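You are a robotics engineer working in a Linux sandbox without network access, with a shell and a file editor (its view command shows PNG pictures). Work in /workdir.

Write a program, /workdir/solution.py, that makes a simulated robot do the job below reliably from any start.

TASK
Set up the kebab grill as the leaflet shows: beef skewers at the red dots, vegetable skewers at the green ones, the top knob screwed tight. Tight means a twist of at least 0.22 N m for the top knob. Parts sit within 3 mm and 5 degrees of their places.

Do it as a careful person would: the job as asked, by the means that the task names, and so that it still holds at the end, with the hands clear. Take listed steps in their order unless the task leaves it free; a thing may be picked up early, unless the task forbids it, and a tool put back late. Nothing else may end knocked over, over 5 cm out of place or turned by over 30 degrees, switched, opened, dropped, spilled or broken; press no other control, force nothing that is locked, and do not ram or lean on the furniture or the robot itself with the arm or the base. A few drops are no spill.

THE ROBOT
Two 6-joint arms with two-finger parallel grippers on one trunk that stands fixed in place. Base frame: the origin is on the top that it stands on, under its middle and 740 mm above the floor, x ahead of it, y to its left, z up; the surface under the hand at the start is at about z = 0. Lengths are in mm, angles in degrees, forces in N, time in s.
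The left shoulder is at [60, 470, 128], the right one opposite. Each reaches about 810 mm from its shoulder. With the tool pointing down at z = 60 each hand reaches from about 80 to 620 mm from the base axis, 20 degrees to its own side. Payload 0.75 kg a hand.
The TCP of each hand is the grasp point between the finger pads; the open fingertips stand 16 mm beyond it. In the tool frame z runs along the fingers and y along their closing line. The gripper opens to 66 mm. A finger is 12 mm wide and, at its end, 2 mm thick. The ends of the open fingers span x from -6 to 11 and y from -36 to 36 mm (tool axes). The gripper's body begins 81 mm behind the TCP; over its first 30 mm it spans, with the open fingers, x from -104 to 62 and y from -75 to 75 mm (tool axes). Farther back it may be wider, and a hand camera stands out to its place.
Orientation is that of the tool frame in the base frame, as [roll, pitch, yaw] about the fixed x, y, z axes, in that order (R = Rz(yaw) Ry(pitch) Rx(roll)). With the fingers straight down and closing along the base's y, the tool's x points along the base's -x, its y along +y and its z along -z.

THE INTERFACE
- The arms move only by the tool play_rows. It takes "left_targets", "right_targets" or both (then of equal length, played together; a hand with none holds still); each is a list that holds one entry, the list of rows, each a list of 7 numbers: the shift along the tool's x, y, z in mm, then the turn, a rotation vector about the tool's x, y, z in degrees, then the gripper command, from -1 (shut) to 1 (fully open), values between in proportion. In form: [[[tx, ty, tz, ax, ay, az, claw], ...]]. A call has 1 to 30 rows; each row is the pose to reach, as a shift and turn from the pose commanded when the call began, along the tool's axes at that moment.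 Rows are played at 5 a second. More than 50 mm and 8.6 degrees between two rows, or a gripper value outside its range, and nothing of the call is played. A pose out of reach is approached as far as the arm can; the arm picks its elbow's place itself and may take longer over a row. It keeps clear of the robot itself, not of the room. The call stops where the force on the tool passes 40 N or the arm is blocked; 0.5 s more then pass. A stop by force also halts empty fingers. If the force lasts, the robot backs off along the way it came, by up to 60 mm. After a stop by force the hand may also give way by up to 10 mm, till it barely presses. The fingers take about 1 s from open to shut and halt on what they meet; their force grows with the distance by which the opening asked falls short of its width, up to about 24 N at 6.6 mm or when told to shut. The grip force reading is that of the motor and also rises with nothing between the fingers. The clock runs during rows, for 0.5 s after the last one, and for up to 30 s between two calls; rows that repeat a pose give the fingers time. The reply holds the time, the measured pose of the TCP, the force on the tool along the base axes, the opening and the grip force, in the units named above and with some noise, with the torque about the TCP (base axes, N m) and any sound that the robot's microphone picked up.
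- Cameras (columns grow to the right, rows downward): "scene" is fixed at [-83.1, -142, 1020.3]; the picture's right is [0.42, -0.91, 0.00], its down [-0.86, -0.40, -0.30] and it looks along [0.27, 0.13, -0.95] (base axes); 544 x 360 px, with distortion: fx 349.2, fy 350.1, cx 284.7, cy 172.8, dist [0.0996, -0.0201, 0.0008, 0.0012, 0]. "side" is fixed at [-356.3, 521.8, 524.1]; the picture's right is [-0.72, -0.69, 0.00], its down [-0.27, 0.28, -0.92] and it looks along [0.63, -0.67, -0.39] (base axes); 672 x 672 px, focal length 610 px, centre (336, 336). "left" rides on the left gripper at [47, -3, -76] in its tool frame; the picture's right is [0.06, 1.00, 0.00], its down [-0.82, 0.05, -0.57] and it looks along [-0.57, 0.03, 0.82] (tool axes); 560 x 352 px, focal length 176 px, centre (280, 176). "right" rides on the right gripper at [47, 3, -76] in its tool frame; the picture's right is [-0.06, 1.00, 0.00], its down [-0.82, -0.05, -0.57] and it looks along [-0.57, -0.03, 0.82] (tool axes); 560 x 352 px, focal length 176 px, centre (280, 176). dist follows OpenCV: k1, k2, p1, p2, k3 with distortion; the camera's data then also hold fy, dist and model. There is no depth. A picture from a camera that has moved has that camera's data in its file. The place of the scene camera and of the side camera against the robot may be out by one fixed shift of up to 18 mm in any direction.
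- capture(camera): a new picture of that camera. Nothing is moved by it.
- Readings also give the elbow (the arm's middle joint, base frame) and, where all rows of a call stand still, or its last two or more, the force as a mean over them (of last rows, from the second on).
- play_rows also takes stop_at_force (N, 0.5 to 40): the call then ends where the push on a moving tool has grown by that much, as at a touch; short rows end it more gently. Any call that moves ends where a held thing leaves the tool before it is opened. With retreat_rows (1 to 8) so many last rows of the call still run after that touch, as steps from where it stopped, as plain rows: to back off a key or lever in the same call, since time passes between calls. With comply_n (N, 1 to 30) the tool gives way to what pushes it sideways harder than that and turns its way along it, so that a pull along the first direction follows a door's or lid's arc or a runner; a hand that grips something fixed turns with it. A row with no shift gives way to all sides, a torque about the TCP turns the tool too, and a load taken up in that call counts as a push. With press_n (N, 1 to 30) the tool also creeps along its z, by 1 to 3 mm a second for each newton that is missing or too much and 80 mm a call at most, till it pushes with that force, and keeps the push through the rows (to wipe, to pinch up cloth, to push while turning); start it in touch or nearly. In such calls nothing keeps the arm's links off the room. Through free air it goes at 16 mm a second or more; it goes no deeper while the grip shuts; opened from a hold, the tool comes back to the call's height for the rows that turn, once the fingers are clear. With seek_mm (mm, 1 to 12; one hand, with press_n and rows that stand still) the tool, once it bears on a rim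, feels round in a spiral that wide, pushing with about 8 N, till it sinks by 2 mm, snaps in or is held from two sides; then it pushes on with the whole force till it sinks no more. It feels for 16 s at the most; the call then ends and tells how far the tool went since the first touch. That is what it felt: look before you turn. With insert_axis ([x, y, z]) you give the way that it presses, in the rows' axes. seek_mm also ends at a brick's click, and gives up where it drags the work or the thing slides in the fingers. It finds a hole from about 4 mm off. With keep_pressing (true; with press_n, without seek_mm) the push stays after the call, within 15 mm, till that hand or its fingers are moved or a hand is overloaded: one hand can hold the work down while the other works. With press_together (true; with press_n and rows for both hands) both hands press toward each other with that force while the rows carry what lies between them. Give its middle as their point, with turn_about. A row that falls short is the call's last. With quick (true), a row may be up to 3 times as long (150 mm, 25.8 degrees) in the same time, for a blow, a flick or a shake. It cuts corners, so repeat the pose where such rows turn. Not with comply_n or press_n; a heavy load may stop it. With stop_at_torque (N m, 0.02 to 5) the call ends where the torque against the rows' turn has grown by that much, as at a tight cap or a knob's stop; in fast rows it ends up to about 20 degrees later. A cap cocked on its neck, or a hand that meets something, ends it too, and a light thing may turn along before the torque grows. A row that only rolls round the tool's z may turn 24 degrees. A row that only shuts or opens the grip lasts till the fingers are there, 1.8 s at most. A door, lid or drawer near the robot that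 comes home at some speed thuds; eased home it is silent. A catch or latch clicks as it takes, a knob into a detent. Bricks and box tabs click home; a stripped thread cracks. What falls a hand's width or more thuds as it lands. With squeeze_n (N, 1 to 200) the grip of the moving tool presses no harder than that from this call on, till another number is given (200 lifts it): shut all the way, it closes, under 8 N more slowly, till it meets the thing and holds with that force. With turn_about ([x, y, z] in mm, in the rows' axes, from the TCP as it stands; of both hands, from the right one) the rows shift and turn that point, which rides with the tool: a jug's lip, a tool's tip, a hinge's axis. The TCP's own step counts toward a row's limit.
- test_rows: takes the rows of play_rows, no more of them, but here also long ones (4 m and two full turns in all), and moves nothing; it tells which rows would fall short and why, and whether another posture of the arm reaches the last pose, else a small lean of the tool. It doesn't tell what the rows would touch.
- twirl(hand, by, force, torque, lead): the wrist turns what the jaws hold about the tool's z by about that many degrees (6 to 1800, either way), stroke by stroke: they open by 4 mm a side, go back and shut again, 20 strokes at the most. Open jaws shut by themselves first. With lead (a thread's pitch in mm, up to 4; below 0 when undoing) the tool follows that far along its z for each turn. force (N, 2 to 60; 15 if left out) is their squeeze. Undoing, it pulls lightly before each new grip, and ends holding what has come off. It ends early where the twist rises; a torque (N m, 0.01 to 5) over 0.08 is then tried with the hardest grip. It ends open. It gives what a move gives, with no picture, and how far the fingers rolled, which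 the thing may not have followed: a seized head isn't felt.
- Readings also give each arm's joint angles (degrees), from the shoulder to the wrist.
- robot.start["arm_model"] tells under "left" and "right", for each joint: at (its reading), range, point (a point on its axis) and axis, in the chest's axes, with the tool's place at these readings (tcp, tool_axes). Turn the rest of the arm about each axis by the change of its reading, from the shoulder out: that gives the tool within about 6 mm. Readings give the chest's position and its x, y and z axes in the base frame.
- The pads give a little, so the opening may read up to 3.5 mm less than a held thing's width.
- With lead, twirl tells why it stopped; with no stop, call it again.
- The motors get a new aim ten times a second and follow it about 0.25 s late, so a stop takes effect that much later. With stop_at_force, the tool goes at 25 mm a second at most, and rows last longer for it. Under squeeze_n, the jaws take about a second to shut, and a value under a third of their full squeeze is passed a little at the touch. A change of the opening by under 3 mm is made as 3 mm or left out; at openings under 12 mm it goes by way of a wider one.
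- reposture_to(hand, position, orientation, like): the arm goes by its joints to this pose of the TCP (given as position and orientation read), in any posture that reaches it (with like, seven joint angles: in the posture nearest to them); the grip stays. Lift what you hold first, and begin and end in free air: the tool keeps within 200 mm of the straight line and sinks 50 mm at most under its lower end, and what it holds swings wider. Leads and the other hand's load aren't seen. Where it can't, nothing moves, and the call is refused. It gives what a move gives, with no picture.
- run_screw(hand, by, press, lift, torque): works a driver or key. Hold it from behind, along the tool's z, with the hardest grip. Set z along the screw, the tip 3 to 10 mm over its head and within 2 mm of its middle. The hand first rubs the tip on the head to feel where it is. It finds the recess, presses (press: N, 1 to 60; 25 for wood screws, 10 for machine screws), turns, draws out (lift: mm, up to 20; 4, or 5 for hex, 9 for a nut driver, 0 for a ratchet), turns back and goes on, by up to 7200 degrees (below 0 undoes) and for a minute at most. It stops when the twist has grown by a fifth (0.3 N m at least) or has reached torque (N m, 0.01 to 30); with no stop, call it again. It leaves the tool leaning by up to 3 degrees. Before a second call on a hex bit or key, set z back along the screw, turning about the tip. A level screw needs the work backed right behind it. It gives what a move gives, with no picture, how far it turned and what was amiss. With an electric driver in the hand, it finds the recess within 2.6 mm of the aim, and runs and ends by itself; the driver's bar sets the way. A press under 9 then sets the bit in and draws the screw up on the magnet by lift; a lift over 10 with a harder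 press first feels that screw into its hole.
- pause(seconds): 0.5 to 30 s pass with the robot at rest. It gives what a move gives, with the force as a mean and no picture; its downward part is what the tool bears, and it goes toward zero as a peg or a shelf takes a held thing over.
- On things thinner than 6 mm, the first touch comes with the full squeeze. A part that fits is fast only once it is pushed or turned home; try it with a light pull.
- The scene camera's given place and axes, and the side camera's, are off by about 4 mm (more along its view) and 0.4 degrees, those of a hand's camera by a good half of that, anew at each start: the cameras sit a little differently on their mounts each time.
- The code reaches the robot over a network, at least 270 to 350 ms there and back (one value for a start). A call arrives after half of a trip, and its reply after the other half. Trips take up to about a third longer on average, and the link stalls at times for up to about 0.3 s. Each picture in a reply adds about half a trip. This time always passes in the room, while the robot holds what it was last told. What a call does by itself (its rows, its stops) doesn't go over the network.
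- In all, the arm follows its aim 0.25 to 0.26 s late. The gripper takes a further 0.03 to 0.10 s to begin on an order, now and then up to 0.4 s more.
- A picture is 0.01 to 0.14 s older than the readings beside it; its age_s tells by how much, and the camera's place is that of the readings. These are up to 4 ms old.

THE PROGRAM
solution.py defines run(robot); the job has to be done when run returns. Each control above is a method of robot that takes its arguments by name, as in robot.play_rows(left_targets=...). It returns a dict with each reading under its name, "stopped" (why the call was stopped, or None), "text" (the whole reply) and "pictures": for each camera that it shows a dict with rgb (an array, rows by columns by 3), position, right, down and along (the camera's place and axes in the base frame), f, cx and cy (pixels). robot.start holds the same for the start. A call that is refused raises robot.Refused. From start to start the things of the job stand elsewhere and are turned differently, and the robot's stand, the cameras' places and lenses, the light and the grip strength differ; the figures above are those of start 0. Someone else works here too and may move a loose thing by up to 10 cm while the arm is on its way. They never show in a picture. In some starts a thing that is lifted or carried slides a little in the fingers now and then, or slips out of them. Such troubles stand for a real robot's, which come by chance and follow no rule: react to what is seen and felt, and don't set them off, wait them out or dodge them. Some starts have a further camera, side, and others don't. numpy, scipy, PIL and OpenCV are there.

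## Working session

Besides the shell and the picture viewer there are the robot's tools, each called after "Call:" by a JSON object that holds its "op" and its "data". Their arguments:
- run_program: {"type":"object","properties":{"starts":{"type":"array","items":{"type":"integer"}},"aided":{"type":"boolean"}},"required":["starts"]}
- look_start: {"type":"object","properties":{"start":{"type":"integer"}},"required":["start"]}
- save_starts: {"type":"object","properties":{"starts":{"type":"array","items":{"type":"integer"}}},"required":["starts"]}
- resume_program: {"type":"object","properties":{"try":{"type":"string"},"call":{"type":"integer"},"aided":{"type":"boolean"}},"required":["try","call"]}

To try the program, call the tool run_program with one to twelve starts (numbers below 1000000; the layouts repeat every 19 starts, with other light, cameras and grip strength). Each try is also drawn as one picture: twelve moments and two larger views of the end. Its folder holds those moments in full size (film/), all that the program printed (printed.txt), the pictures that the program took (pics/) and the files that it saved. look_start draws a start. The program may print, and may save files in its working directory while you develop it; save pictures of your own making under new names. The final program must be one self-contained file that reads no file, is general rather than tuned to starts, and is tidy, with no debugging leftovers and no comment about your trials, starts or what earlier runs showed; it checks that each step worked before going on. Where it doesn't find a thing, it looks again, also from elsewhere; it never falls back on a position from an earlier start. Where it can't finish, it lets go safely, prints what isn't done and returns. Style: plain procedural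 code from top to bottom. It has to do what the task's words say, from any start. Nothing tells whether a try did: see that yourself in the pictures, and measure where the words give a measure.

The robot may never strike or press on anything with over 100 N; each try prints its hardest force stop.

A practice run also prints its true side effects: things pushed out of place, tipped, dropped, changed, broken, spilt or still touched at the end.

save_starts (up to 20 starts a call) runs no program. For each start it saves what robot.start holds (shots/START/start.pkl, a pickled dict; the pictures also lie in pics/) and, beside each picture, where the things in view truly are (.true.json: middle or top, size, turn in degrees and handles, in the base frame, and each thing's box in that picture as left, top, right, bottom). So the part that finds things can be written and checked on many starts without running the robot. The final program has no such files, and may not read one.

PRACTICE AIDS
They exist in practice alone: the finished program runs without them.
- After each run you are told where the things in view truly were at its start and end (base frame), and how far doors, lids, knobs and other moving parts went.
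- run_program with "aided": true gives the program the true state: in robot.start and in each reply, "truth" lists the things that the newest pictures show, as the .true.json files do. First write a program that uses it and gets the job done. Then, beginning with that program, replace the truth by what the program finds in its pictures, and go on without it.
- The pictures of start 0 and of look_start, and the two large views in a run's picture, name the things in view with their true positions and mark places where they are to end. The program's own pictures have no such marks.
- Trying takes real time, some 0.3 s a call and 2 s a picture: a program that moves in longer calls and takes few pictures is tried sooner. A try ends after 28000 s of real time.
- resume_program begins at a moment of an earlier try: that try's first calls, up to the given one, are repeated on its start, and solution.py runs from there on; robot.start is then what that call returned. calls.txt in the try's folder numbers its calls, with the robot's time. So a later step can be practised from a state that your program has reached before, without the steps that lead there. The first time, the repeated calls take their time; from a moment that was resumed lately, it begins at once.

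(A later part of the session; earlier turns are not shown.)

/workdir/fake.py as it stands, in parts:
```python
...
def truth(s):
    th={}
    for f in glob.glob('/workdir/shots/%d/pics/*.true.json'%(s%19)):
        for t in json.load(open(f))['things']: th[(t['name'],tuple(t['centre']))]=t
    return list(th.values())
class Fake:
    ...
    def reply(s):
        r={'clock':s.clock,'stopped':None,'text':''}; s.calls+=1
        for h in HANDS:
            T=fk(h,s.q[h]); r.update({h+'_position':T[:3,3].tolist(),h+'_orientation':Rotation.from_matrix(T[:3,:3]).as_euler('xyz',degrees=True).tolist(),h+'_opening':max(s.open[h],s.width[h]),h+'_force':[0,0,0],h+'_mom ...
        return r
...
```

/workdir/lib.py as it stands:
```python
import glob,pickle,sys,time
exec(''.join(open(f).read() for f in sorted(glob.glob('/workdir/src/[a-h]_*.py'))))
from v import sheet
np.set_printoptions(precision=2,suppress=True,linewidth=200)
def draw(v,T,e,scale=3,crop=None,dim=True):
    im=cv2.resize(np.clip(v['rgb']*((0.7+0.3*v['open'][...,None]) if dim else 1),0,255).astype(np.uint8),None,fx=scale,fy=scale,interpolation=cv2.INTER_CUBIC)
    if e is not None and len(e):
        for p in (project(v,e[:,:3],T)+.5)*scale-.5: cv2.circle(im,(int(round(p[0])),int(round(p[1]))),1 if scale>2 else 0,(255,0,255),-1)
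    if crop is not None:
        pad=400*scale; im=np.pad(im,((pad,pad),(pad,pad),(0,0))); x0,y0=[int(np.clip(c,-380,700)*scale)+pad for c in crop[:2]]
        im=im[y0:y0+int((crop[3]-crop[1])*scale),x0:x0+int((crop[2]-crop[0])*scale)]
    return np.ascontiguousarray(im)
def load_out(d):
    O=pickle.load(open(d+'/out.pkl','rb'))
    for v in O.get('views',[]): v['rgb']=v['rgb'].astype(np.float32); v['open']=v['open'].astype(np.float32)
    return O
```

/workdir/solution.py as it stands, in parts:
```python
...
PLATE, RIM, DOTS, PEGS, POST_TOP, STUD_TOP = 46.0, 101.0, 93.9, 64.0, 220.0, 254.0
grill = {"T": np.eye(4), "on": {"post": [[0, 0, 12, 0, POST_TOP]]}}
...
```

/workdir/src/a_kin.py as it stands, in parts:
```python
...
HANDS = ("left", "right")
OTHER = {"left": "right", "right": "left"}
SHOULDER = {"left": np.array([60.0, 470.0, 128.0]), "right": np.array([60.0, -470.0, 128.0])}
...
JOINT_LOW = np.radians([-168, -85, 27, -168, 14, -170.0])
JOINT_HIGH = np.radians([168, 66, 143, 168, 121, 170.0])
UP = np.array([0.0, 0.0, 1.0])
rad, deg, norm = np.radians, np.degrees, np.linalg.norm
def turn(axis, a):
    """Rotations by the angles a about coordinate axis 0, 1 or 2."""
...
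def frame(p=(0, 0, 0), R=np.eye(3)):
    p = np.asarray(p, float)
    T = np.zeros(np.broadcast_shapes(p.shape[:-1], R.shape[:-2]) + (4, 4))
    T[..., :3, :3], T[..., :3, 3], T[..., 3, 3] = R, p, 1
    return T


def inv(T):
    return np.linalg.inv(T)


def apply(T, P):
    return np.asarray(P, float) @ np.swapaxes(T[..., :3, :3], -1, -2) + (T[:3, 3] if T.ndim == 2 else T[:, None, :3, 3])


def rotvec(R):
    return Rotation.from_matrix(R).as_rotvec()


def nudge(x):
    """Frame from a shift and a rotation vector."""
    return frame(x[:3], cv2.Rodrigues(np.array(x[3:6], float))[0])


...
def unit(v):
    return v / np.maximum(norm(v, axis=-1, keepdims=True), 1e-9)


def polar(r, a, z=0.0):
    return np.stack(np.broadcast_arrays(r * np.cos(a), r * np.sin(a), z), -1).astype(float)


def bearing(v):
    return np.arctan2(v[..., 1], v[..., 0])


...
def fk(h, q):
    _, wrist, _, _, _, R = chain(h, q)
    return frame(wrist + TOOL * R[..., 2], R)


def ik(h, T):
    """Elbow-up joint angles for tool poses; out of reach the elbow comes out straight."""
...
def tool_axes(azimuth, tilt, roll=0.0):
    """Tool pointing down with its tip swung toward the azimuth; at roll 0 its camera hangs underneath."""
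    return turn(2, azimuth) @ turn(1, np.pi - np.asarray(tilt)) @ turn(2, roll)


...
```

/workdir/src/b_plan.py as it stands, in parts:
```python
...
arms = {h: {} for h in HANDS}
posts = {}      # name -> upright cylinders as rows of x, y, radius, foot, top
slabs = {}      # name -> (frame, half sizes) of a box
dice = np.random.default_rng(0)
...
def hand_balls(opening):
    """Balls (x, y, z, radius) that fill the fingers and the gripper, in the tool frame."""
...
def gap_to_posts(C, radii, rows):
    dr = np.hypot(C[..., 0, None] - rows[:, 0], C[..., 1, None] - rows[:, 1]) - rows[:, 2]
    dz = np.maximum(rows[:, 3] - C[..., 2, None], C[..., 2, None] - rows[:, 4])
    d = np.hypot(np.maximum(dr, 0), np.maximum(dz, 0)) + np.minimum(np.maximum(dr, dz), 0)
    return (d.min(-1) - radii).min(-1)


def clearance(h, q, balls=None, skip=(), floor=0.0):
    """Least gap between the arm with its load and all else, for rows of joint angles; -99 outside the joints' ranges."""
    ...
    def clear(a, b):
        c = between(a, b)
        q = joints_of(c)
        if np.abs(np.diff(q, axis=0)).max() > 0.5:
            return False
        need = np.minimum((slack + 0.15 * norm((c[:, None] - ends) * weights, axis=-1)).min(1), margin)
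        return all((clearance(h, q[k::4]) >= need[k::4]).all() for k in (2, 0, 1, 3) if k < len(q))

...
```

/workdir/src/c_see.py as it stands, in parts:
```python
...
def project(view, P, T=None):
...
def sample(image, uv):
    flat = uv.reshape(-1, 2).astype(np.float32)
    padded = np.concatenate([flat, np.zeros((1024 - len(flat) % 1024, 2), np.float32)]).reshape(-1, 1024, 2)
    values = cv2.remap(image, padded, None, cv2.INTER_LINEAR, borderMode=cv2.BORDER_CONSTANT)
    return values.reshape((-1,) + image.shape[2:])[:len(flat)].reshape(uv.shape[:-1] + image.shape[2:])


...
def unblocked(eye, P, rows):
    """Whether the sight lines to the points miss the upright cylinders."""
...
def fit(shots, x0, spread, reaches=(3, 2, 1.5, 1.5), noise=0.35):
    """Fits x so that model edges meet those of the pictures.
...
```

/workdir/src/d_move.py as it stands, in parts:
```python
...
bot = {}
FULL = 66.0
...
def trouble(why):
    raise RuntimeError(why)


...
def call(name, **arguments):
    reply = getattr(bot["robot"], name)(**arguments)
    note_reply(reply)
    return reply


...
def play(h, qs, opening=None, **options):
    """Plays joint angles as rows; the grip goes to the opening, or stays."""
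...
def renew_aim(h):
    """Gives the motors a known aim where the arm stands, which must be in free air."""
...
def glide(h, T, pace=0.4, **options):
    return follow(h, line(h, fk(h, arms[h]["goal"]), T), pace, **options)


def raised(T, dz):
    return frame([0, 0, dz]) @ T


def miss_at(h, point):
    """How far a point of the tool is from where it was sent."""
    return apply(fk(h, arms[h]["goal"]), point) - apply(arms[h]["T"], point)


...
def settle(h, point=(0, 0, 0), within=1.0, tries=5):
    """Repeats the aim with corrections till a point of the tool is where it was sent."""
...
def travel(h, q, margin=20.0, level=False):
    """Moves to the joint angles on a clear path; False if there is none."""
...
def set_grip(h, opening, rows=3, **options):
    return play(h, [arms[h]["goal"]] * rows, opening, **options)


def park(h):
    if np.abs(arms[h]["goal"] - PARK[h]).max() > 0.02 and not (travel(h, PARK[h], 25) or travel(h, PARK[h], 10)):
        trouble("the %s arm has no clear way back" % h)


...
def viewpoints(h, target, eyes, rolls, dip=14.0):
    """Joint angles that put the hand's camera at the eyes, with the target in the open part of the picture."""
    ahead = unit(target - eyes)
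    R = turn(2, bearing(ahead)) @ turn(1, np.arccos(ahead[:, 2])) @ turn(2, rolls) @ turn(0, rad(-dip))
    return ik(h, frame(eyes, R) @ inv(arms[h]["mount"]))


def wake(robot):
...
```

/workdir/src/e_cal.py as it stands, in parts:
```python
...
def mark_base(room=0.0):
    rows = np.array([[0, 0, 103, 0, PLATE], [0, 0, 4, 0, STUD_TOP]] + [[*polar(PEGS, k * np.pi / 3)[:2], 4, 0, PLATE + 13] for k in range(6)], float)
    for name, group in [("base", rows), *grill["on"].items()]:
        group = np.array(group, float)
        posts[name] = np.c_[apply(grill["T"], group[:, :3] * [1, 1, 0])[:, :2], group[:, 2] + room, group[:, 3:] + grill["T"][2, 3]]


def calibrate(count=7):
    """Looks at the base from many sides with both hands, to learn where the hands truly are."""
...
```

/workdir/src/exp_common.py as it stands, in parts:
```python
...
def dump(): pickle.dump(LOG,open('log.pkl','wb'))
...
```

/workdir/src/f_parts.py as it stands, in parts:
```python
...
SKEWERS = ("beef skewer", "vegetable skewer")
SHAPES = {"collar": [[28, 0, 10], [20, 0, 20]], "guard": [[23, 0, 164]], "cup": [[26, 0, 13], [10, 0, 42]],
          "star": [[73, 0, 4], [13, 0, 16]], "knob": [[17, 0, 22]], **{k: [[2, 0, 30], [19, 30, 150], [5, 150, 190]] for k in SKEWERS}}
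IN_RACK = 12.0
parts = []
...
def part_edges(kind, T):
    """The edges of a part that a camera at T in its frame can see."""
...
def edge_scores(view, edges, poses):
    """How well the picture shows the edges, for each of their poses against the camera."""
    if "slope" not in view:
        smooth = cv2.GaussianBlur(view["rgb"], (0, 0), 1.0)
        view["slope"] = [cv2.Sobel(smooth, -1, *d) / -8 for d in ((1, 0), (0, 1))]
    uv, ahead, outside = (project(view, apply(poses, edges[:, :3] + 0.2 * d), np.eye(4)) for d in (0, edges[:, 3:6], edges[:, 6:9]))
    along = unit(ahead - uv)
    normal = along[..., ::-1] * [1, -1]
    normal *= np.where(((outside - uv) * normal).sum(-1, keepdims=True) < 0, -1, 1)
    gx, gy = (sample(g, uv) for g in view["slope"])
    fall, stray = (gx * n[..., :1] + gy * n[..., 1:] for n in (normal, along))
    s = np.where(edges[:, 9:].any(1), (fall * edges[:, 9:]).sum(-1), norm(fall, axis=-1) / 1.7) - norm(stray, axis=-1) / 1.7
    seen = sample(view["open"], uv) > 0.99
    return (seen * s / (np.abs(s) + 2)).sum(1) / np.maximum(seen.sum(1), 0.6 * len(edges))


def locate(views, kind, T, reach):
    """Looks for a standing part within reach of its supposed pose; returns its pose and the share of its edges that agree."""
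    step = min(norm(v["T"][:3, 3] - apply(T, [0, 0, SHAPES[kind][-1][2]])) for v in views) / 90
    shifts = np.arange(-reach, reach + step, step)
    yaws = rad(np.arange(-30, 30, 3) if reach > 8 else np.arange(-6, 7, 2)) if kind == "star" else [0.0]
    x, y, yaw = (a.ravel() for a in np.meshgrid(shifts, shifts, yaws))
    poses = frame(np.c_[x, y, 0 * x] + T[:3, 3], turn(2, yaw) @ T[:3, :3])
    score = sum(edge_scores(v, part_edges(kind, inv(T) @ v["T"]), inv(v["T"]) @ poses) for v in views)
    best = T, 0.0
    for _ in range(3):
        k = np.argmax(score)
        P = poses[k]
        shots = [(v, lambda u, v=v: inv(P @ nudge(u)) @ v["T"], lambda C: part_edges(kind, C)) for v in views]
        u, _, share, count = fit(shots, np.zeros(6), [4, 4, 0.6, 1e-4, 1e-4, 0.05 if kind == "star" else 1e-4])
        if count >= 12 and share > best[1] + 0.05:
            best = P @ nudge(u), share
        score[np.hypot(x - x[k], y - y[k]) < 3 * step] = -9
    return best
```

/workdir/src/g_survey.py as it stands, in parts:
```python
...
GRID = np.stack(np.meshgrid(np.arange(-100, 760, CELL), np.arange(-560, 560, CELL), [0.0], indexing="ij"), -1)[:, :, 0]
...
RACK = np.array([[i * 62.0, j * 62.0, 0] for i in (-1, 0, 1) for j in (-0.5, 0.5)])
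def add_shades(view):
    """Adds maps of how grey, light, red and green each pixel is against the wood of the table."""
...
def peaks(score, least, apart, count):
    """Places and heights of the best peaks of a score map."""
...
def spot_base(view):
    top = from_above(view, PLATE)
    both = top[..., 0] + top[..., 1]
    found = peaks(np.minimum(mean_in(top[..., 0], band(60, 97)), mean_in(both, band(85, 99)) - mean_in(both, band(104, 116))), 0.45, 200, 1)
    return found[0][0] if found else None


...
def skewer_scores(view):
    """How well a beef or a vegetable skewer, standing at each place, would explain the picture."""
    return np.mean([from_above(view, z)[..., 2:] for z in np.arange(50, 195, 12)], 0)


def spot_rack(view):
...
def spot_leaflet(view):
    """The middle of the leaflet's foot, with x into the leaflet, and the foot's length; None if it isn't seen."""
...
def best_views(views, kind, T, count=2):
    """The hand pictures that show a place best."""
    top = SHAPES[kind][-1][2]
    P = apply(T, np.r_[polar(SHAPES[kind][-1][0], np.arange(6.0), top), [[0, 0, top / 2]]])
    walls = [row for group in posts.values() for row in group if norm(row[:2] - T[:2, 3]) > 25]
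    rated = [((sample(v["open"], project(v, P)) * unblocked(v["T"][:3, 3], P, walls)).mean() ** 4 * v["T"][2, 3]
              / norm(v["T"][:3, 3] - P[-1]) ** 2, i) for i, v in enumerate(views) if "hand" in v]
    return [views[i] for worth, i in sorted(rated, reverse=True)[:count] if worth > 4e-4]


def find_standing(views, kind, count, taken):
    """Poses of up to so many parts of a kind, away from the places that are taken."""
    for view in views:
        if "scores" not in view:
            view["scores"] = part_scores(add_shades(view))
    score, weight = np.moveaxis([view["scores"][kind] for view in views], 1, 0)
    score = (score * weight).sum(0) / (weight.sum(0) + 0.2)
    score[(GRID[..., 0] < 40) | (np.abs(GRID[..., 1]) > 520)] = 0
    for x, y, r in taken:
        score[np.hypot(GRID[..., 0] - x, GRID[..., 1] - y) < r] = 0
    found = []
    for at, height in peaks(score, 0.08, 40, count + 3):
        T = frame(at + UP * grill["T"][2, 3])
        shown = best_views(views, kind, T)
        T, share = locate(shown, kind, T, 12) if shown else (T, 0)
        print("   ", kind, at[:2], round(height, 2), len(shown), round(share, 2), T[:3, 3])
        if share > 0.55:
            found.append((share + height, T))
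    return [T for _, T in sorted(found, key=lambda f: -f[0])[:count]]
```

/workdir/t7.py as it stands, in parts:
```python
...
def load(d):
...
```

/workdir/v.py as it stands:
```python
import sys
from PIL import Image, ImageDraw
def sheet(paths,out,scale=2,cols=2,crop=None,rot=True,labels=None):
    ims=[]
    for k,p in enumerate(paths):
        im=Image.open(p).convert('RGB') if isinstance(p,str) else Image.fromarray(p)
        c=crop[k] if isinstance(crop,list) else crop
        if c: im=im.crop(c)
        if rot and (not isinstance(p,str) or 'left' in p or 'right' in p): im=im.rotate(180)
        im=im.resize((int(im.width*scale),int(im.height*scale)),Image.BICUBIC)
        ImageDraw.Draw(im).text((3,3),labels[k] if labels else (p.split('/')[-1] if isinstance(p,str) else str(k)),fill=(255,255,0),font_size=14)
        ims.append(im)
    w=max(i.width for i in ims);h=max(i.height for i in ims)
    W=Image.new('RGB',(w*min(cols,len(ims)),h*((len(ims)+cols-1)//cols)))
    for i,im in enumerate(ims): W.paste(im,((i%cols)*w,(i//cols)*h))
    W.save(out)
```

```bash
cd /workdir && python - <<'E'
def sub(f,a,b):
    s=open(f).read(); assert a in s,(f,a); open(f,'w').write(s.replace(a,b))
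sub('src/g_survey.py','''peaks(score, 0.08, 40, count + 3)''','''peaks(score, {"collar": 0.2, "guard": 0.25}.get(kind, 0.35), 40, count + 6)''')
sub('src/g_survey.py','''        print("   ", kind, at[:2], round(height, 2), len(shown), round(share, 2), T[:3, 3])
''','')
sub('src/g_survey.py','''    walls = [row for group in posts.values() for row in group if norm(row[:2] - T[:2, 3]) > 25]
    rated = [((sample(v["open"], project(v, P)) * unblocked(v["T"][:3, 3], P, walls))''','''    walls = walls_round(T)
    rated = [((sample(v["open"], project(v, P)) * unblocked(v["T"][:3, 3], P, walls))''')
sub('src/f_parts.py','''def locate(views, kind, T, reach):
    """Looks for a standing part within reach of its supposed pose; returns its pose and the share of its edges that agree."""
''','''def walls_round(T):
    """The upright cylinders that may hide a part at this pose."""
    rows = np.vstack([group for group in posts.values()]).astype(float)
    return rows[(norm(rows[:, :2] - T[:2, 3], axis=1) > 25) & (rows[:, 4] > T[2, 3] + 3)]


def locate(views, kind, T, reach, rise=0.6):
    """Looks for a standing part within reach of its supposed pose; returns its pose and the share of its edges that agree."""
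    walls = walls_round(T)

    def model(C):
        edges = part_edges(kind, C)
        return edges[unblocked(apply(T, C[:3, 3]), apply(T, edges[:, :3]), walls)]

''')
sub('src/f_parts.py','''edge_scores(v, part_edges(kind, inv(T) @ v["T"]), inv''','''edge_scores(v, model(inv(T) @ v["T"]), inv''')
sub('src/f_parts.py','''@ v["T"], lambda C: part_edges(kind, C)) for v in views]
        u, _, share, count = fit(shots, np.zeros(6), [4, 4, 0.6,''','''@ v["T"], model) for v in views]
        u, _, share, count = fit(shots, np.zeros(6), [4, 4, rise,''')
sub('src/f_parts.py','''np.maximum(seen.sum(1), 0.6 * len(edges))''','''np.maximum(seen.sum(1), 0.6 * len(edges) + 1)''')
open('src/f_parts.py','a').write('''
def part_balls(kind):
    """Balls (x, y, z, radius) that fill a part."""
    rows = []
    for r, foot, top in SHAPES[kind]:
        size = min(r, max((top - foot) / 2, 4))
        heights = np.linspace(foot + size, top - size, min(int((top - foot) / size), 7)) if top - foot > 2.5 * size else [(foot + top) / 2]
        n = min(int(np.ceil(2 * np.pi * (r - size) / size)), 18)
        rows += [[*p, size] for z in heights for p in polar(r - size, np.linspace(0, 2 * np.pi, max(n, 1), endpoint=False), z)]
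    return np.array(rows)


def upright(T):
    return T[2, 2] > 0.97


def mark_part(part):
    T = part["T"]
    if upright(T):
        posts[part["name"]] = np.array([[*T[:2, 3], r, T[2, 3] + foot, T[2, 3] + top] for r, foot, top in SHAPES[part["kind"]]])
    else:
        balls = part_balls(part["kind"])
        posts[part["name"]] = np.array([[x, y, r, z - r, z + r] for (x, y, z), r in zip(apply(T, balls[:, :3]), balls[:, 3])])


def add_part(kind, T):
    parts.append({"kind": kind, "name": "%s %d" % (kind, 1 + sum(p["kind"] == kind for p in parts)), "T": T, "placed": False})
    mark_part(parts[-1])

''')
open('src/g_survey.py','a').write('''
def taken_places(but=None):
    rows = [[*grill["T"][:2, 3], 112]] + [[*p[:2], 40] for p in posts["rack"]]
    return rows + [[*p["T"][:2, 3], SHAPES[p["kind"]][0][0] + 12] for p in parts if p is not but and not p["placed"]]


def mark_rack(T):
    places = apply(T, RACK)
    posts["rack"] = np.array([[*p[:2], r, 0, top] for r, top in ((11, 38), (36, 9)) for p in places])
    return places


def stand_clear():
    """Marks what is fixed in the room and takes both hands out of the picture."""
    posts["mast"] = np.array([[0, 0, 55, 0, 110], [-20, 0, 45, 0, 250], [-60, 0, 45, 200, 400], [-110, 0, 50, 350, 600]], float)
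    slabs["wall"] = frame([800, 0, 0]), np.array([150, 2000, 2000])
    slabs["other kit"] = frame([450, 750, 0]), np.array([250, 300, 220])
    slabs["leaflet"] = frame([440, -170, 0], turn(1, rad(28))) @ frame([100, 0, 160]), np.array([100, 280, 170])
    slabs["unknown"] = frame([380, 0, 0]), np.array([320, 320, 205])
    for h in HANDS:
        renew_aim(h)
        T = arms[h]["T"]
        a = bearing(T[:3, 3] - SHOULDER[h])
        glide(h, frame(T[:3, 3] + polar(-45, a, 60), turn(2, a) @ turn(1, rad(-12)) @ turn(2, -a) @ T[:3, :3]), 1.0)
    slabs["tall"] = frame([275, 40, 0]), np.array([70, 90, 260])
    for h in HANDS:
        park(h)


def survey():
    """Finds the base, the leaflet and the rack, calibrates the arms and finds all parts."""
    scene = add_shades(look("scene"))
    at, rack, leaflet = spot_base(scene), spot_rack(scene), spot_leaflet(scene)
    grill["T"] = frame(at)
    del slabs["tall"]
    mark_base(25)
    slabs["unknown"] = frame([380, 0, 0]), np.array([280, 300, 165])
    posts["rack"] = np.array([[*p[:2], 35, 0, 205] for p in apply(rack, RACK)])
    views = [scene] + calibrate()
    shift = frame(np.r_[grill["T"][:2, 3] - at[:2], 0])
    scene["T"] = shift @ scene["T"]
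    slabs["leaflet"] = shift @ leaflet[0] @ frame([-10, 0, 0], turn(1, rad(28))) @ frame([100, 0, 160]), np.array([100, leaflet[1] / 2 + 15, 170])
    places = mark_rack(shift @ rack)
    food = np.array([skewer_scores(scene)[norm(GRID - p, axis=-1) < 7].mean(0) for p in places])
    order = np.argsort(food[:, 1] - food[:, 0])
    for k, p in enumerate(places[order]):
        add_part(SKEWERS[k // 3], frame(p + UP * (grill["T"][2, 3] + IN_RACK)))
    for kind, count in (("star", 1), ("collar", 1), ("cup", 6), ("knob", 1), ("guard", 1)):
        for T in find_standing(views, kind, count, taken_places()):
            add_part(kind, T)
    del slabs["unknown"]
    return views

''')
E
cat > src/h_work.py <<'E'
# ---------------------------------------------------------------- taking and setting parts

# height of the fingers' lowest corner on the part, how far they reach past its axis, its width, room to open, tilts by preference
GRASPS = {"collar": (1.5, 5, 56, 10, (50, 55, 60, 45, 65)), "guard": (141, 12, 45, 21, (50, 60, 40, 70)),
          "cup": (19, 11, 20, 24, (20, 10, 30, 0, 40, 50)), "star": (5.5, 6, 25, 22, (20, 30, 10, 40, 50)),
          "knob": (3, 8, 33, 22, (0, 10, 20, 30, 40)), **{k: (156, 12, 9.6, 26, (25, 35, 15, 45, 55)) for k in SKEWERS}}
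# height of the part's foot on the grill, how far above that it meets its guide, and how far above it comes in
SEATS = {"collar": (45, 175, 222), "guard": (55, 10, 214), "cup": (45, 12, 28), "star": (220, 34, 48), "knob": (248, 6, 22),
         **{k: (60, 27, 42) for k in SKEWERS}}
AZIMUTHS = rad(np.arange(0, 360, 10))
BACK, LIFT = 45.0, 45.0


def grasp_pose(kind, tilt, roll, azimuth=0.0):
    """The tool's pose in the frame of the part that it holds."""
    low, past = GRASPS[kind][:2]
    return frame([0, 0, low + past * np.cos(tilt) + 6 * np.sin(tilt)], tool_axes(azimuth, tilt, roll)) @ frame([0, 0, past - 16])


def room_for(h, T, opening, skip=()):
    """How much room the arm has at each of these tool poses; the fingertips may come closer than the rest."""
    balls = hand_balls(opening)
    balls[:, 3] -= np.clip(balls[:, 2] + 20, 0, 30) * 0.3
    q = ik(h, T).reshape(-1, 6)
    free = deg(np.minimum(q - arms[h]["offset"] - JOINT_LOW, JOINT_HIGH - q + arms[h]["offset"]).min(1))
    return np.minimum(clearance(h, q, balls, tuple(skip) + (OTHER[h],)), 8 + free).reshape(T.shape[:-2])


def room_to_take(h, part, G):
    width, spare = GRASPS[part["kind"]][2:4]
    T = part["T"] @ G
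    poses = np.stack([T, T @ frame([0, 0, -BACK]), raised(T, LIFT)])
    return room_for(h, poses, width + spare, [part["name"]]).min(0)


def room_to_set(h, kind, seat, G, heights):
    T = seat @ G
    poses = np.stack([T @ frame([0, 0, -BACK])] + [raised(T, z) for z in heights])
    return room_for(h, poses, min(GRASPS[kind][2] + 14, FULL)).min(0)


def choose_grasp(part, seats):
    """The best hand, its pose on the part, and the seat, with the least room that the arm has on the way."""
    kind, best = part["kind"], (-999,)
    heights = np.linspace(0, SEATS[kind][2], 2 + SEATS[kind][2] // 70)
    for h in HANDS:
        for rank, tilt in enumerate(GRASPS[kind][4]):
            for roll in (0, np.pi):
                G = grasp_pose(kind, rad(tilt), roll, AZIMUTHS)
                take = room_to_take(h, part, G)
                if min(take.max(), 18) - 1.5 * rank < best[0]:
                    continue
                for seat in seats:
                    put = room_to_set(h, kind, seat, G, heights)
                    put = np.tile(put.reshape(6, -1).max(0), 6) if kind == "star" else put.max()
                    room = np.minimum(take, put)
                    q = ik(h, part["T"] @ G)
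                    worth = np.minimum(room, 18) - 1.5 * rank + 0.03 * np.minimum(take, 40) - 0.5 * np.abs(q[:, 3])
                    k = np.argmax(worth)
                    if worth[k] > best[0]:
                        best = worth[k], room[k], h, G[k], seat
    return best[1:]


def hold(h, part, G):
    """Notes the tool's pose on the part that it holds."""
    part["grasp"] = G
    balls = part_balls(part["kind"])
    arms[h]["load"] = np.c_[apply(inv(G), balls[:, :3]), balls[:, 3]]


def take(h, part, G):
    """Goes for the part and lifts it; False if it isn't where it was or isn't caught."""
    kind, arm = part["kind"], arms[h]
    width, spare = GRASPS[kind][2:4]
    park(OTHER[h])
    set_grip(h, width + spare, 1)
    if not travel(h, ik(h, part["T"] @ G @ frame([0, 0, -BACK]))):
        trouble("there is no way to the " + kind)
    T, share = locate([look(h)], kind, part["T"], 14)
    log("locate", part["name"], share, T[:3, 3] - part["T"][:3, 3])
    if share < 0.55:
        return False
    part["T"] = T
    mark_part(part)
    glide(h, T @ G @ frame([0, 0, -BACK + 10]), 0.3)
    glide(h, T @ G, 0.3)
    settle(h, (0, 0, 8), 1.2, 3)
    log("at grasp", miss_at(h, (0, 0, 8)))
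    set_grip(h, 0, 2)
    G = inv(T) @ arm["T"]
    G = G @ frame([0, apply(inv(G), [0, 0, GRASPS[kind][0] + 8])[1], 0])
    log("shut", arm["opening"], bot["reply"][h + "_grasp_force"])
    if abs(arm["opening"] + 1.5 - width) > 4.5:
        set_grip(h, width + spare, 2)
        glide(h, arm["T"] @ frame([0, 0, -BACK]))
        return False
    del posts[part["name"]]
    hold(h, part, G)
    glide(h, raised(fk(h, arm["goal"]), LIFT), 0.25)
    return True


def measure_hold(h, part, views):
    """Fits how the part sits in the fingers; returns the share of its edges that agree."""
    kind, G = part["kind"], part["grasp"]
    pinch = frame([0, 0, 16 - GRASPS[kind][1]])
    steps = np.arange(-7, 7.1, 1.0)
    x, z, pitch = (a.ravel() for a in np.meshgrid(steps, steps, rad(np.arange(-12, 13, 2))))
    slides = pinch @ frame(np.c_[x, 0 * x, z], turn(1, pitch)) @ inv(pinch) @ inv(G)
    eyes = [inv(v["holder"]) @ v["T"] for v in views]
    score = sum(edge_scores(v, part_edges(kind, G @ E), inv(E) @ slides) for v, E in zip(views, eyes))
    start = slides[np.argmax(score - 0.002 * np.hypot(x, z) - 0.1 * np.abs(pitch))]

    def pose(u):
        return pinch @ nudge(u) @ inv(pinch) @ start

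    shots = [(v, lambda u, E=E: inv(pose(u)) @ E, lambda C: part_edges(kind, C)) for v, E in zip(views, eyes)]
    u, H, share, count = fit(shots, np.zeros(6), [2, 0.5, 2, 0.015, 0.04, 0.015])
    D = G @ pose(u)
    log("hold", kind, share, count, D[:3, 3], deg(rotvec(D[:3, :3])), np.sqrt(np.diag(np.linalg.inv(H + np.diag(np.power([2, 0.5, 2, 0.015, 0.04, 0.015], -2.0))))) * [1, 1, 1, 57, 57, 57])
    for v in views:
        v.update(kind=kind, G0=G, G1=inv(pose(u)))
    if share > 0.5 and count > 20:
        hold(h, part, inv(pose(u)))
    return share


def look_at_hold(h):
    view = look(h)
    view["holder"] = view["tool"]
    return view


def watch(h, target, count=1):
    """Pictures of a point from the side, by the other hand."""
    mate, views = OTHER[h], []
    for _ in range(count):
        slope, distance = rad(dice.uniform(8, 40, 1500)), dice.uniform(125, 230, 1500)
        eyes = target + polar(distance * np.cos(slope), dice.uniform(-np.pi, np.pi, 1500), distance * np.sin(slope))
        qs = viewpoints(mate, target, eyes, np.pi + dice.normal(0, 0.4, 1500), 8)
        worth = np.minimum(clearance(mate, qs), 28) - distance / 30 - 6 * slope + 8 * np.abs(unit(eyes - target) @ arms[h]["T"][:3, 1])
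        worth -= 50 * ~unblocked(target, eyes, walls_round(frame(target - 30 * UP)))
        for v in views:
            worth -= 20 * np.abs(unit(eyes - target) @ unit(v["T"][:3, 3] - target))
        k = np.argmax(worth)
        log("watch", worth[k], distance[k], deg(slope[k]))
        if clearance(mate, qs[k])[0] > 15 and travel(mate, qs[k]):
            call("pause", seconds=0.5)
            before = arms[h]["q"]
            views.append(look(mate))
            call("pause", seconds=0.5)
            views[-1]["holder"] = fk(h, (before + arms[h]["q"]) / 2)
    return views


def bring(h, part, seat):
    """Carries the part to above its seat; returns the seat, turned as suits the arm."""
    kind = part["kind"]
    seats = seat @ frame(R=turn(2, AZIMUTHS[::6] if kind == "star" else AZIMUTHS))
    heights = np.linspace(0, SEATS[kind][2], 2 + SEATS[kind][2] // 70)
    room = room_to_set(h, kind, seats, part["grasp"], heights)
    qs = ik(h, raised(seats @ part["grasp"], heights[-1]))
    worth = np.minimum(room, 20) - 0.5 * np.abs(qs[:, 3]) - 0.3 * np.abs(qs - arms[h]["q"]).sum(1)
    for k in np.argsort(-worth)[:4]:
        log("bring", room[k], deg(qs[k]))
        if room[k] > 2 and travel(h, qs[k], 14, True):
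            return seats[k]
    trouble("there is no way to the seat of the " + kind)


def lower(h, part, seat):
    """Lowers the part onto its guide and down to its seat; False if it doesn't go on."""
    kind, G = part["kind"], part["grasp"]
    entry, foot = SEATS[kind][1], inv(G)[:3, 3]

    def lag():
        miss = miss_at(h, foot)
        log("  at", apply(inv(seat), apply(arms[h]["T"], foot)), "miss", miss, bot["reply"][h + "_force"])
        return -miss[2]

    if SEATS[kind][2] > entry + 25:
        settle(h, foot, 2.0, 2)
    glide(h, raised(seat @ G, entry + 4), 0.3)
    settle(h, foot, 0.7)
    lag()
    look_at_hold(h)
    glide(h, raised(seat @ G, entry - 6), 0.1)
    for radius in (1.5, 3.0, 4.5):
        if lag() < 3:
            break
        play(h, ik(h, frame(polar(radius * np.r_[np.ones(12), 0], np.arange(13) * np.pi / 5.5, entry - 6)) @ seat @ G))
    else:
        if lag() > 3:
            glide(h, raised(seat @ G, entry + 12), 0.2)
            return False
    for z in np.linspace(entry - 6, -1.5, 2 + entry // 25)[1:]:
        glide(h, raised(seat @ G, z), 0.15)
        if lag() > 6:
            break
    return True


def release(h, part):
    kind = part["kind"]
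    set_grip(h, min(GRASPS[kind][2] + 14, FULL), 2)
    arms[h]["load"] = np.zeros((0, 4))
    glide(h, fk(h, arms[h]["goal"]) @ frame([0, 0, -BACK]), 0.3)


def seat_of(kind, k=None):
    return grill["T"] @ frame(polar(0 if k is None else PEGS, (k or 0) * np.pi / 3, SEATS[kind][0]))


def mount(part, seat):
    kind = part["kind"]
    room, h, G, seat = choose_grasp(part, [seat])
    log("MOUNT", part["name"], h, room, deg(np.arccos(-G[2, 2])), "under" if G[2, 0] < 0 else "over", deg(ik(h, part["T"] @ G)))
    if room < 2 or not take(h, part, G):
        return False
    measure_hold(h, part, [look_at_hold(h)])
    seat = bring(h, part, seat)
    views = [look_at_hold(h)]
    if kind in SKEWERS or kind == "guard":
        watch(h, apply(arms[h]["T"] @ inv(part["grasp"]), [0, 0, 15]), 2)
        park(OTHER[h])
    measure_hold(h, part, views)
    done = lower(h, part, seat) or lower(h, part, seat)
    look_at_hold(h)
    if kind == "knob":
        return h
    release(h, part)
    part.update(T=seat, placed=True)
    grill["on"][part["name"]] = [[*apply(inv(grill["T"]), seat[:3, 3])[:2], r, SEATS[kind][0] + foot, SEATS[kind][0] + top] for r, foot, top in SHAPES[kind]]
    mark_base()
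    T, share = locate([look(h)], kind, seat, 4, 5.0)
    log("PLACED", part["name"], done, share, apply(inv(seat), T[:3, 3]))
    return done

E
cat > src/x_dev.py <<'E'
import pickle, time, traceback, base64
LOG=[]; META=[]; COUNT={'calls':0,'pics':0}
np.set_printoptions(precision=1,suppress=True,linewidth=200)
def log(*a):
    LOG.append('%d %.0fs p%d '%(COUNT['calls'],bot['reply']['clock'],COUNT['pics'])+' '.join('%.2f'%x if isinstance(x,(float,np.floating)) else str(np.array(x)) if isinstance(x,list) else str(x) for x in a))
class Spy:
    def __init__(s,r): s.r=r; s.start=r.start; s.Refused=r.Refused
    def __getattr__(s,n):
        def f(**k):
            COUNT['calls']+=1; COUNT['pics']+=n=='capture'
            o=getattr(s.r,n)(**k)
            if n!='capture':
                if o.get('stopped') or n not in('play_rows','pause','reposture_to'): log(n,'|',o.get('stopped'),'|',o['text'][:400] if n!='play_rows' else '')
                TRACE.append((COUNT['calls'],n,{a:b for a,b in o.items() if a not in('pictures','truth')}))
            else: TRUTH[COUNT['pics']]=o.get('truth')
            return o
        return f
TRACE=[]; TRUTH={}; STATES={}
_look=look
def look(camera):
    v=_look(camera); v['n']=COUNT['pics']; v['opening']=arms[camera]['opening'] if camera in HANDS else 0; META.append(v); return v
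def checkpoint(tag):
    STATES[COUNT['calls']]=pickle.dumps(dict(arms=arms,posts=posts,slabs=slabs,grill={k:x for k,x in grill.items()},parts=parts,count=COUNT)); log('CHECKPOINT',tag)
def restore(robot,blob):
    S=pickle.loads(base64.b64decode(blob)); bot['robot']=robot
    for d,k in ((arms,'arms'),(posts,'posts'),(slabs,'slabs'),(grill,'grill'),(COUNT,'count')): d.clear(); d.update(S[k])
    parts[:]=S['parts']; COUNT['pics']=0; call('pause',seconds=0.5)
def run(robot):
    t0=time.time()
    try: dev_main(Spy(robot))
    except Exception: LOG.append(traceback.format_exc()[-900:]); print(LOG[-1][-300:])
    finally:
        open('log.txt','w').write('\n'.join(LOG)+'\n')
        keep=[{k:x for k,x in v.items() if k not in('rgb','open','shades','scores','slope')} for v in META]
        pickle.dump(dict(views=keep,arms=arms,grill=grill,parts=parts,posts=posts,trace=TRACE,truth=TRUTH,states=STATES),open('out.pkl','wb'))
        print('real %.0f s'%(time.time()-t0),COUNT)
E
python - <<'E'
import pickle
print({s:round(pickle.load(open('/workdir/shots/%d/start.pkl'%s,'rb'))['left_position'][0],1) for s in range(19)})
E
cat > t28.py <<'E'
# planning over all layouts with the true places
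exec(open('lib.py').read()); exec(open('fake.py').read())
K={'heater collar':'collar','heater guard':'guard','drip cup':'cup','top star':'star','beef skewer':'beef skewer','vegetable skewer':'vegetable skewer'}
def setup(s):
    posts.clear(); slabs.clear(); parts.clear(); grill['on']={"post": [[0, 0, 12, 0, POST_TOP]]}
    R=Fake(s); wake(R); stand_clear(); del slabs['tall'],slabs['unknown']
    slabs['leaflet']=frame([490,-180,0],turn(1,rad(28)))@frame([100,0,160]),np.array([100,230,170])
    seen=[]
    for t in truth(s):
        c=np.array(t['centre'][:2]+[0.])
        if any(n==t['name'] and norm(c-p)<10 for n,p in seen): continue
        seen.append((t['name'],c))
        if 'base' in t['name']: grill['T']=frame(c,turn(2,dice.uniform(0,2)))
        elif t['name'] in K: add_part(K[t['name']],frame(c+UP*(12 if 'skewer' in t['name'] else 0)))
    add_part('knob',frame([430,-110,0])); mark_base()
    posts['rack']=np.array([[*p['T'][:2,3],11,0,38] for p in parts if p['kind'] in SKEWERS])
    return R
def log(*a): pass
if __name__=='__main__':
  for s in map(int,sys.argv[1:]):
    setup(s); out=[]; t0=time.time()
    for kind,ks in (('collar',[None]),('guard',[None]),('cup',range(6)),(SKEWERS[0],(1,3,5)),(SKEWERS[1],(0,2,4)),('star',[None]),('knob',[None])):
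        ks=list(ks)
        for part in [p for p in parts if p['kind']==kind]:
            seats=[seat_of(kind,k) for k in ks]
            room,h,G,seat=choose_grasp(part,seats); ks.pop([i for i,x in enumerate(seats) if x is seat][0])
            out.append('%s:%s%d%s/%d'%(kind[:2],h[0],round(deg(np.arccos(-G[2,2]))),'u' if G[2,0]<0 else 'o',room))
            grill["on"][part["name"]] = [[*apply(inv(grill["T"]), seat[:3, 3])[:2], r, SEATS[kind][0] + foot, SEATS[kind][0] + top] for r, foot, top in SHAPES[kind]]; mark_base()
    print(s,' '.join(out),'%.0fs'%(time.time()-t0),flush=True)
E
(python t28.py 0 1 2 3 4 5 6 7 8 9 > /tmp/a.txt &  python t28.py 10 11 12 13 14 15 16 17 18 > /tmp/b.txt; wait) 2>&1 | tail; cat /tmp/a.txt /tmp/b.txt
```

```text
{0: 301.0, 1: 413.3, 2: 303.3, 3: 308.7, 4: 290.6, 5: 302.5, 6: 326.2, 7: 325.1, 8: 309.1, 9: 312.0, 10: 439.2, 11: 310.9, 12: 327.1, 13: 285.6, 14: 314.5, 15: 266.6, 16: 307.0, 17: 323.0, 18: 353.9}
0 co:r50u/3 gu:l50u/21 cu:r30o/23 cu:r30o/22 cu:r30o/23 cu:r30o/23 cu:r30o/13 cu:l20o/12 be:l25u/26 be:l25u/23 be:l35u/20 ve:l25u/31 ve:l25u/25 ve:l35u/13 st:l20u/14 kn:r20u/12 12s
1 co:r50u/3 gu:l50u/21 cu:l30o/23 cu:l30o/23 cu:l30o/22 cu:r30o/23 cu:r30o/23 cu:r50u/-11 be:l25u/22 be:l25u/21 be:l25u/27 ve:l25u/28 ve:l25u/31 ve:l25u/15 st:l20u/14 kn:r30u/11 11s
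2 co:r50u/3 gu:l50u/13 cu:r30o/18 cu:r30o/19 cu:l30o/18 cu:r30o/23 cu:r30o/9 cu:r50o/-4 be:l25u/21 be:l25u/23 be:l25u/20 ve:l25u/24 ve:l25u/31 ve:l25u/15 st:l20u/14 kn:r20u/12 7s
3 co:r50u/3 gu:l50u/21 cu:l30o/19 cu:r30o/23 cu:r30o/23 cu:r30o/23 cu:r30o/14 cu:r50u/-7 be:l25u/25 be:l25u/21 be:l35u/13 ve:l25u/31 ve:l25u/15 ve:l25u/15 st:l20o/12 kn:r20u/12 8s
4 co:r50u/3 gu:l50u/21 cu:r30o/23 cu:l30o/18 cu:r30o/23 cu:r30o/23 cu:r40o/0 cu:l40u/7 be:l25u/23 be:l25u/23 be:l25u/29 ve:l25u/29 ve:l25u/27 ve:l25u/15 st:l20u/14 kn:r30u/12 8s
5 co:r50u/3 gu:l50u/21 cu:r30o/23 cu:r30o/21 cu:r30o/23 cu:r30o/23 cu:r30o/13 cu:r30o/5 be:l25u/33 be:l25u/22 be:l35u/13 ve:l25u/31 ve:l25u/15 ve:l25u/15 st:l20o/9 kn:r10u/11 8s
6 co:r50u/3 gu:l50u/21 cu:r30o/19 cu:r30o/23 cu:r30o/23 cu:r30o/23 cu:r30o/19 cu:r40o/-4 be:l25u/25 be:l25u/23 be:l25u/29 ve:l25u/31 ve:l25u/27 ve:l25u/14 st:l20u/14 kn:r20u/12 10s
7 co:r50u/3 gu:l50u/18 cu:l30o/18 cu:l30o/23 cu:l30o/23 cu:r30o/23 cu:r30o/23 cu:r30u/0 be:l25u/23 be:l25u/20 be:l25u/29 ve:l25u/31 ve:l25u/27 ve:l25u/14 st:l20u/14 kn:r30u/12 8s
8 co:r50u/3 gu:l50u/21 cu:r30o/23 cu:r30o/23 cu:l30o/19 cu:r30o/16 cu:r30o/13 cu:r50u/-7 be:l25u/23 be:l25u/22 be:l25u/29 ve:l25u/30 ve:l25u/31 ve:l25u/15 st:l20u/14 kn:r30u/12 9s
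9 co:r50u/3 gu:l50u/21 cu:l30o/23 cu:r30o/23 cu:r30o/23 cu:r30o/22 cu:l30o/11 cu:r30o/5 be:l25u/24 be:l25u/20 be:l25u/29 ve:l25u/31 ve:l25u/15 ve:l25u/15 st:l20o/14 kn:r20u/12 7s
10 co:r50u/3 gu:l50u/21 cu:l30o/20 cu:r30o/19 cu:r30o/23 cu:l30o/23 cu:r30o/22 cu:l40u/4 be:l25u/22 be:l25u/21 be:l25u/29 ve:l25u/31 ve:l25u/29 ve:l25u/15 st:l20u/14 kn:r30u/12 11s
11 co:r50u/3 gu:l50u/21 cu:r30o/23 cu:l30o/23 cu:l30o/19 cu:r30o/23 cu:r30o/23 cu:r30o/17 be:l25u/19 be:l25u/23 be:l25u/20 ve:l25u/27 ve:l25u/31 ve:l25u/14 st:l20u/14 kn:r20u/12 12s
12 co:r50u/3 gu:l50u/21 cu:r30o/19 cu:r30o/23 cu:r30o/23 cu:l30o/19 cu:r30o/23 cu:r40o/-4 be:l25u/23 be:l25u/23 be:l35u/13 ve:l25u/31 ve:l25u/15 ve:l25u/14 st:l20u/14 kn:r20u/12 12s
13 co:r50u/3 gu:l50u/18 cu:r30o/23 cu:r30o/20 cu:r30o/23 cu:l30o/20 cu:r20o/3 cu:r50u/-7 be:l25u/28 be:l25u/22 be:l25u/20 ve:l25u/31 ve:l25u/15 ve:l25u/15 st:l20u/14 kn:r30u/12 7s
14 co:r50u/3 gu:r50u/21 cu:r30o/23 cu:r30o/23 cu:l30o/21 cu:r30o/23 cu:r30o/23 cu:l30o/9 be:l25u/21 be:l25u/20 be:l25u/30 ve:l25u/31 ve:l25u/24 ve:l25u/15 st:l20u/14 kn:r20u/12 8s
15 co:r50u/3 gu:l50u/21 cu:r30o/23 cu:r30o/23 cu:r30o/22 cu:r20o/9 cu:l30u/3 cu:r40o/-4 be:l25u/21 be:l25u/23 be:l25u/29 ve:l25u/27 ve:l25u/24 ve:l25u/20 st:l20u/14 kn:r30u/12 11s
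16 co:r50u/3 gu:l50u/21 cu:r30o/19 cu:l30o/20 cu:r30o/23 cu:r40o/16 cu:r30o/14 cu:r40o/-4 be:l25u/22 be:l25u/22 be:l25u/28 ve:l25u/31 ve:l25u/29 ve:l25u/14 st:l20u/14 kn:r20u/12 8s
17 co:r50u/3 gu:l50u/21 cu:r30o/23 cu:r30o/23 cu:r30o/23 cu:r30o/23 cu:r30o/9 cu:l30o/14 be:l25u/20 be:l25u/22 be:l35u/14 ve:l25u/31 ve:l25u/20 ve:l35u/13 st:l20u/14 kn:r20u/12 9s
18 co:r50u/3 gu:l50u/21 cu:r30o/19 cu:r30o/23 cu:r30o/23 cu:r30o/22 cu:r20o/12 cu:r40o/0 be:l25u/22 be:l25u/23 be:l25u/28 ve:l25u/31 ve:l25u/29 ve:l25u/14 st:l20u/14 kn:r20u/12 13s
```

```bash
cd /workdir && cat > t29.py <<'E'
exec(open('t28.py').read().split("if __name__")[0])
setup(0)
seat=seat_of('collar')
for t in (40,45,50,55,60,65):
  for roll in (0,np.pi):
    G=grasp_pose('collar',rad(t),roll,AZIMUTHS); r=room_to_set('right','collar',seat,G,[0,100]); k=np.argmax(r)
    B=hand_balls(66); B[:,3]-=np.clip(B[:,2]+20,0,30)*.3; C=apply(seat@G[k],B[:,:3])
    g={n:np.array([gap_to_posts(C[i:i+1],B[i:i+1,3],np.array(posts[n])) for i in range(len(B))]) for n in('base','post')}
    print(t,roll>0,round(r[k],1),[(n,round(g[n].min(),1),B[g[n].argmin()]) for n in g])
E
python t29.py
```

```text
40 False -19.3 [('base', np.float64(-11.3), array([ -96.,  -10., -113.,   19.])), ('post', np.float64(-19.3), array([ -96.,  -10., -113.,   19.]))]
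40 True -3.8 [('base', np.float64(4.2), array([ 53.,   0., -82.,  11.])), ('post', np.float64(-3.8), array([ 53.,   0., -82.,  11.]))]
45 False -8.8 [('base', np.float64(-0.8), array([ -96.,   10., -113.,   19.])), ('post', np.float64(-8.8), array([ -96.,   10., -113.,   19.]))]
45 True 5.3 [('base', np.float64(5.9), array([-13.52,  42.52, -28.  ,   9.52])), ('post', np.float64(5.3), array([ 53.,   0., -82.,  11.]))]
50 False 3.8 [('base', np.float64(8.4), array([ 15.84, -44.84, -40.  ,  11.84])), ('post', np.float64(3.8), array([ -96.,  -10., -113.,   19.]))]
50 True 8.4 [('base', np.float64(8.4), array([-15.84,  44.84, -40.  ,  11.84])), ('post', np.float64(14.2), array([ 53.,   0., -82.,  11.]))]
55 False 4.8 [('base', np.float64(4.8), array([ 15.84,  44.84, -40.  ,  11.84])), ('post', np.float64(16.6), array([ -96.,  -10., -113.,   19.]))]
55 True 4.8 [('base', np.float64(4.8), array([-15.84, -44.84, -40.  ,  11.84])), ('post', np.float64(22.8), array([ 53.,   0., -82.,  11.]))]
60 False -0.4 [('base', np.float64(-0.4), array([ 53.,   0., -82.,  11.])), ('post', np.float64(26.0), array([-11.39,  40.39, -17.  ,   6.49]))]
60 True 1.6 [('base', np.float64(1.6), array([-15.84,  44.84, -40.  ,  11.84])), ('post', np.float64(26.0), array([ 11.39,  40.39, -17.  ,   6.49]))]
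65 False -7.3 [('base', np.float64(-7.3), array([ 53.,   0., -82.,  11.])), ('post', np.float64(26.8), array([-9.65, 38.65, -8.  ,  2.05]))]
65 True -0.5 [('base', np.float64(-0.5), array([-15.84,  44.84, -40.  ,  11.84])), ('post', np.float64(26.8), array([  9.65, -38.65,  -8.  ,   2.05]))]
```

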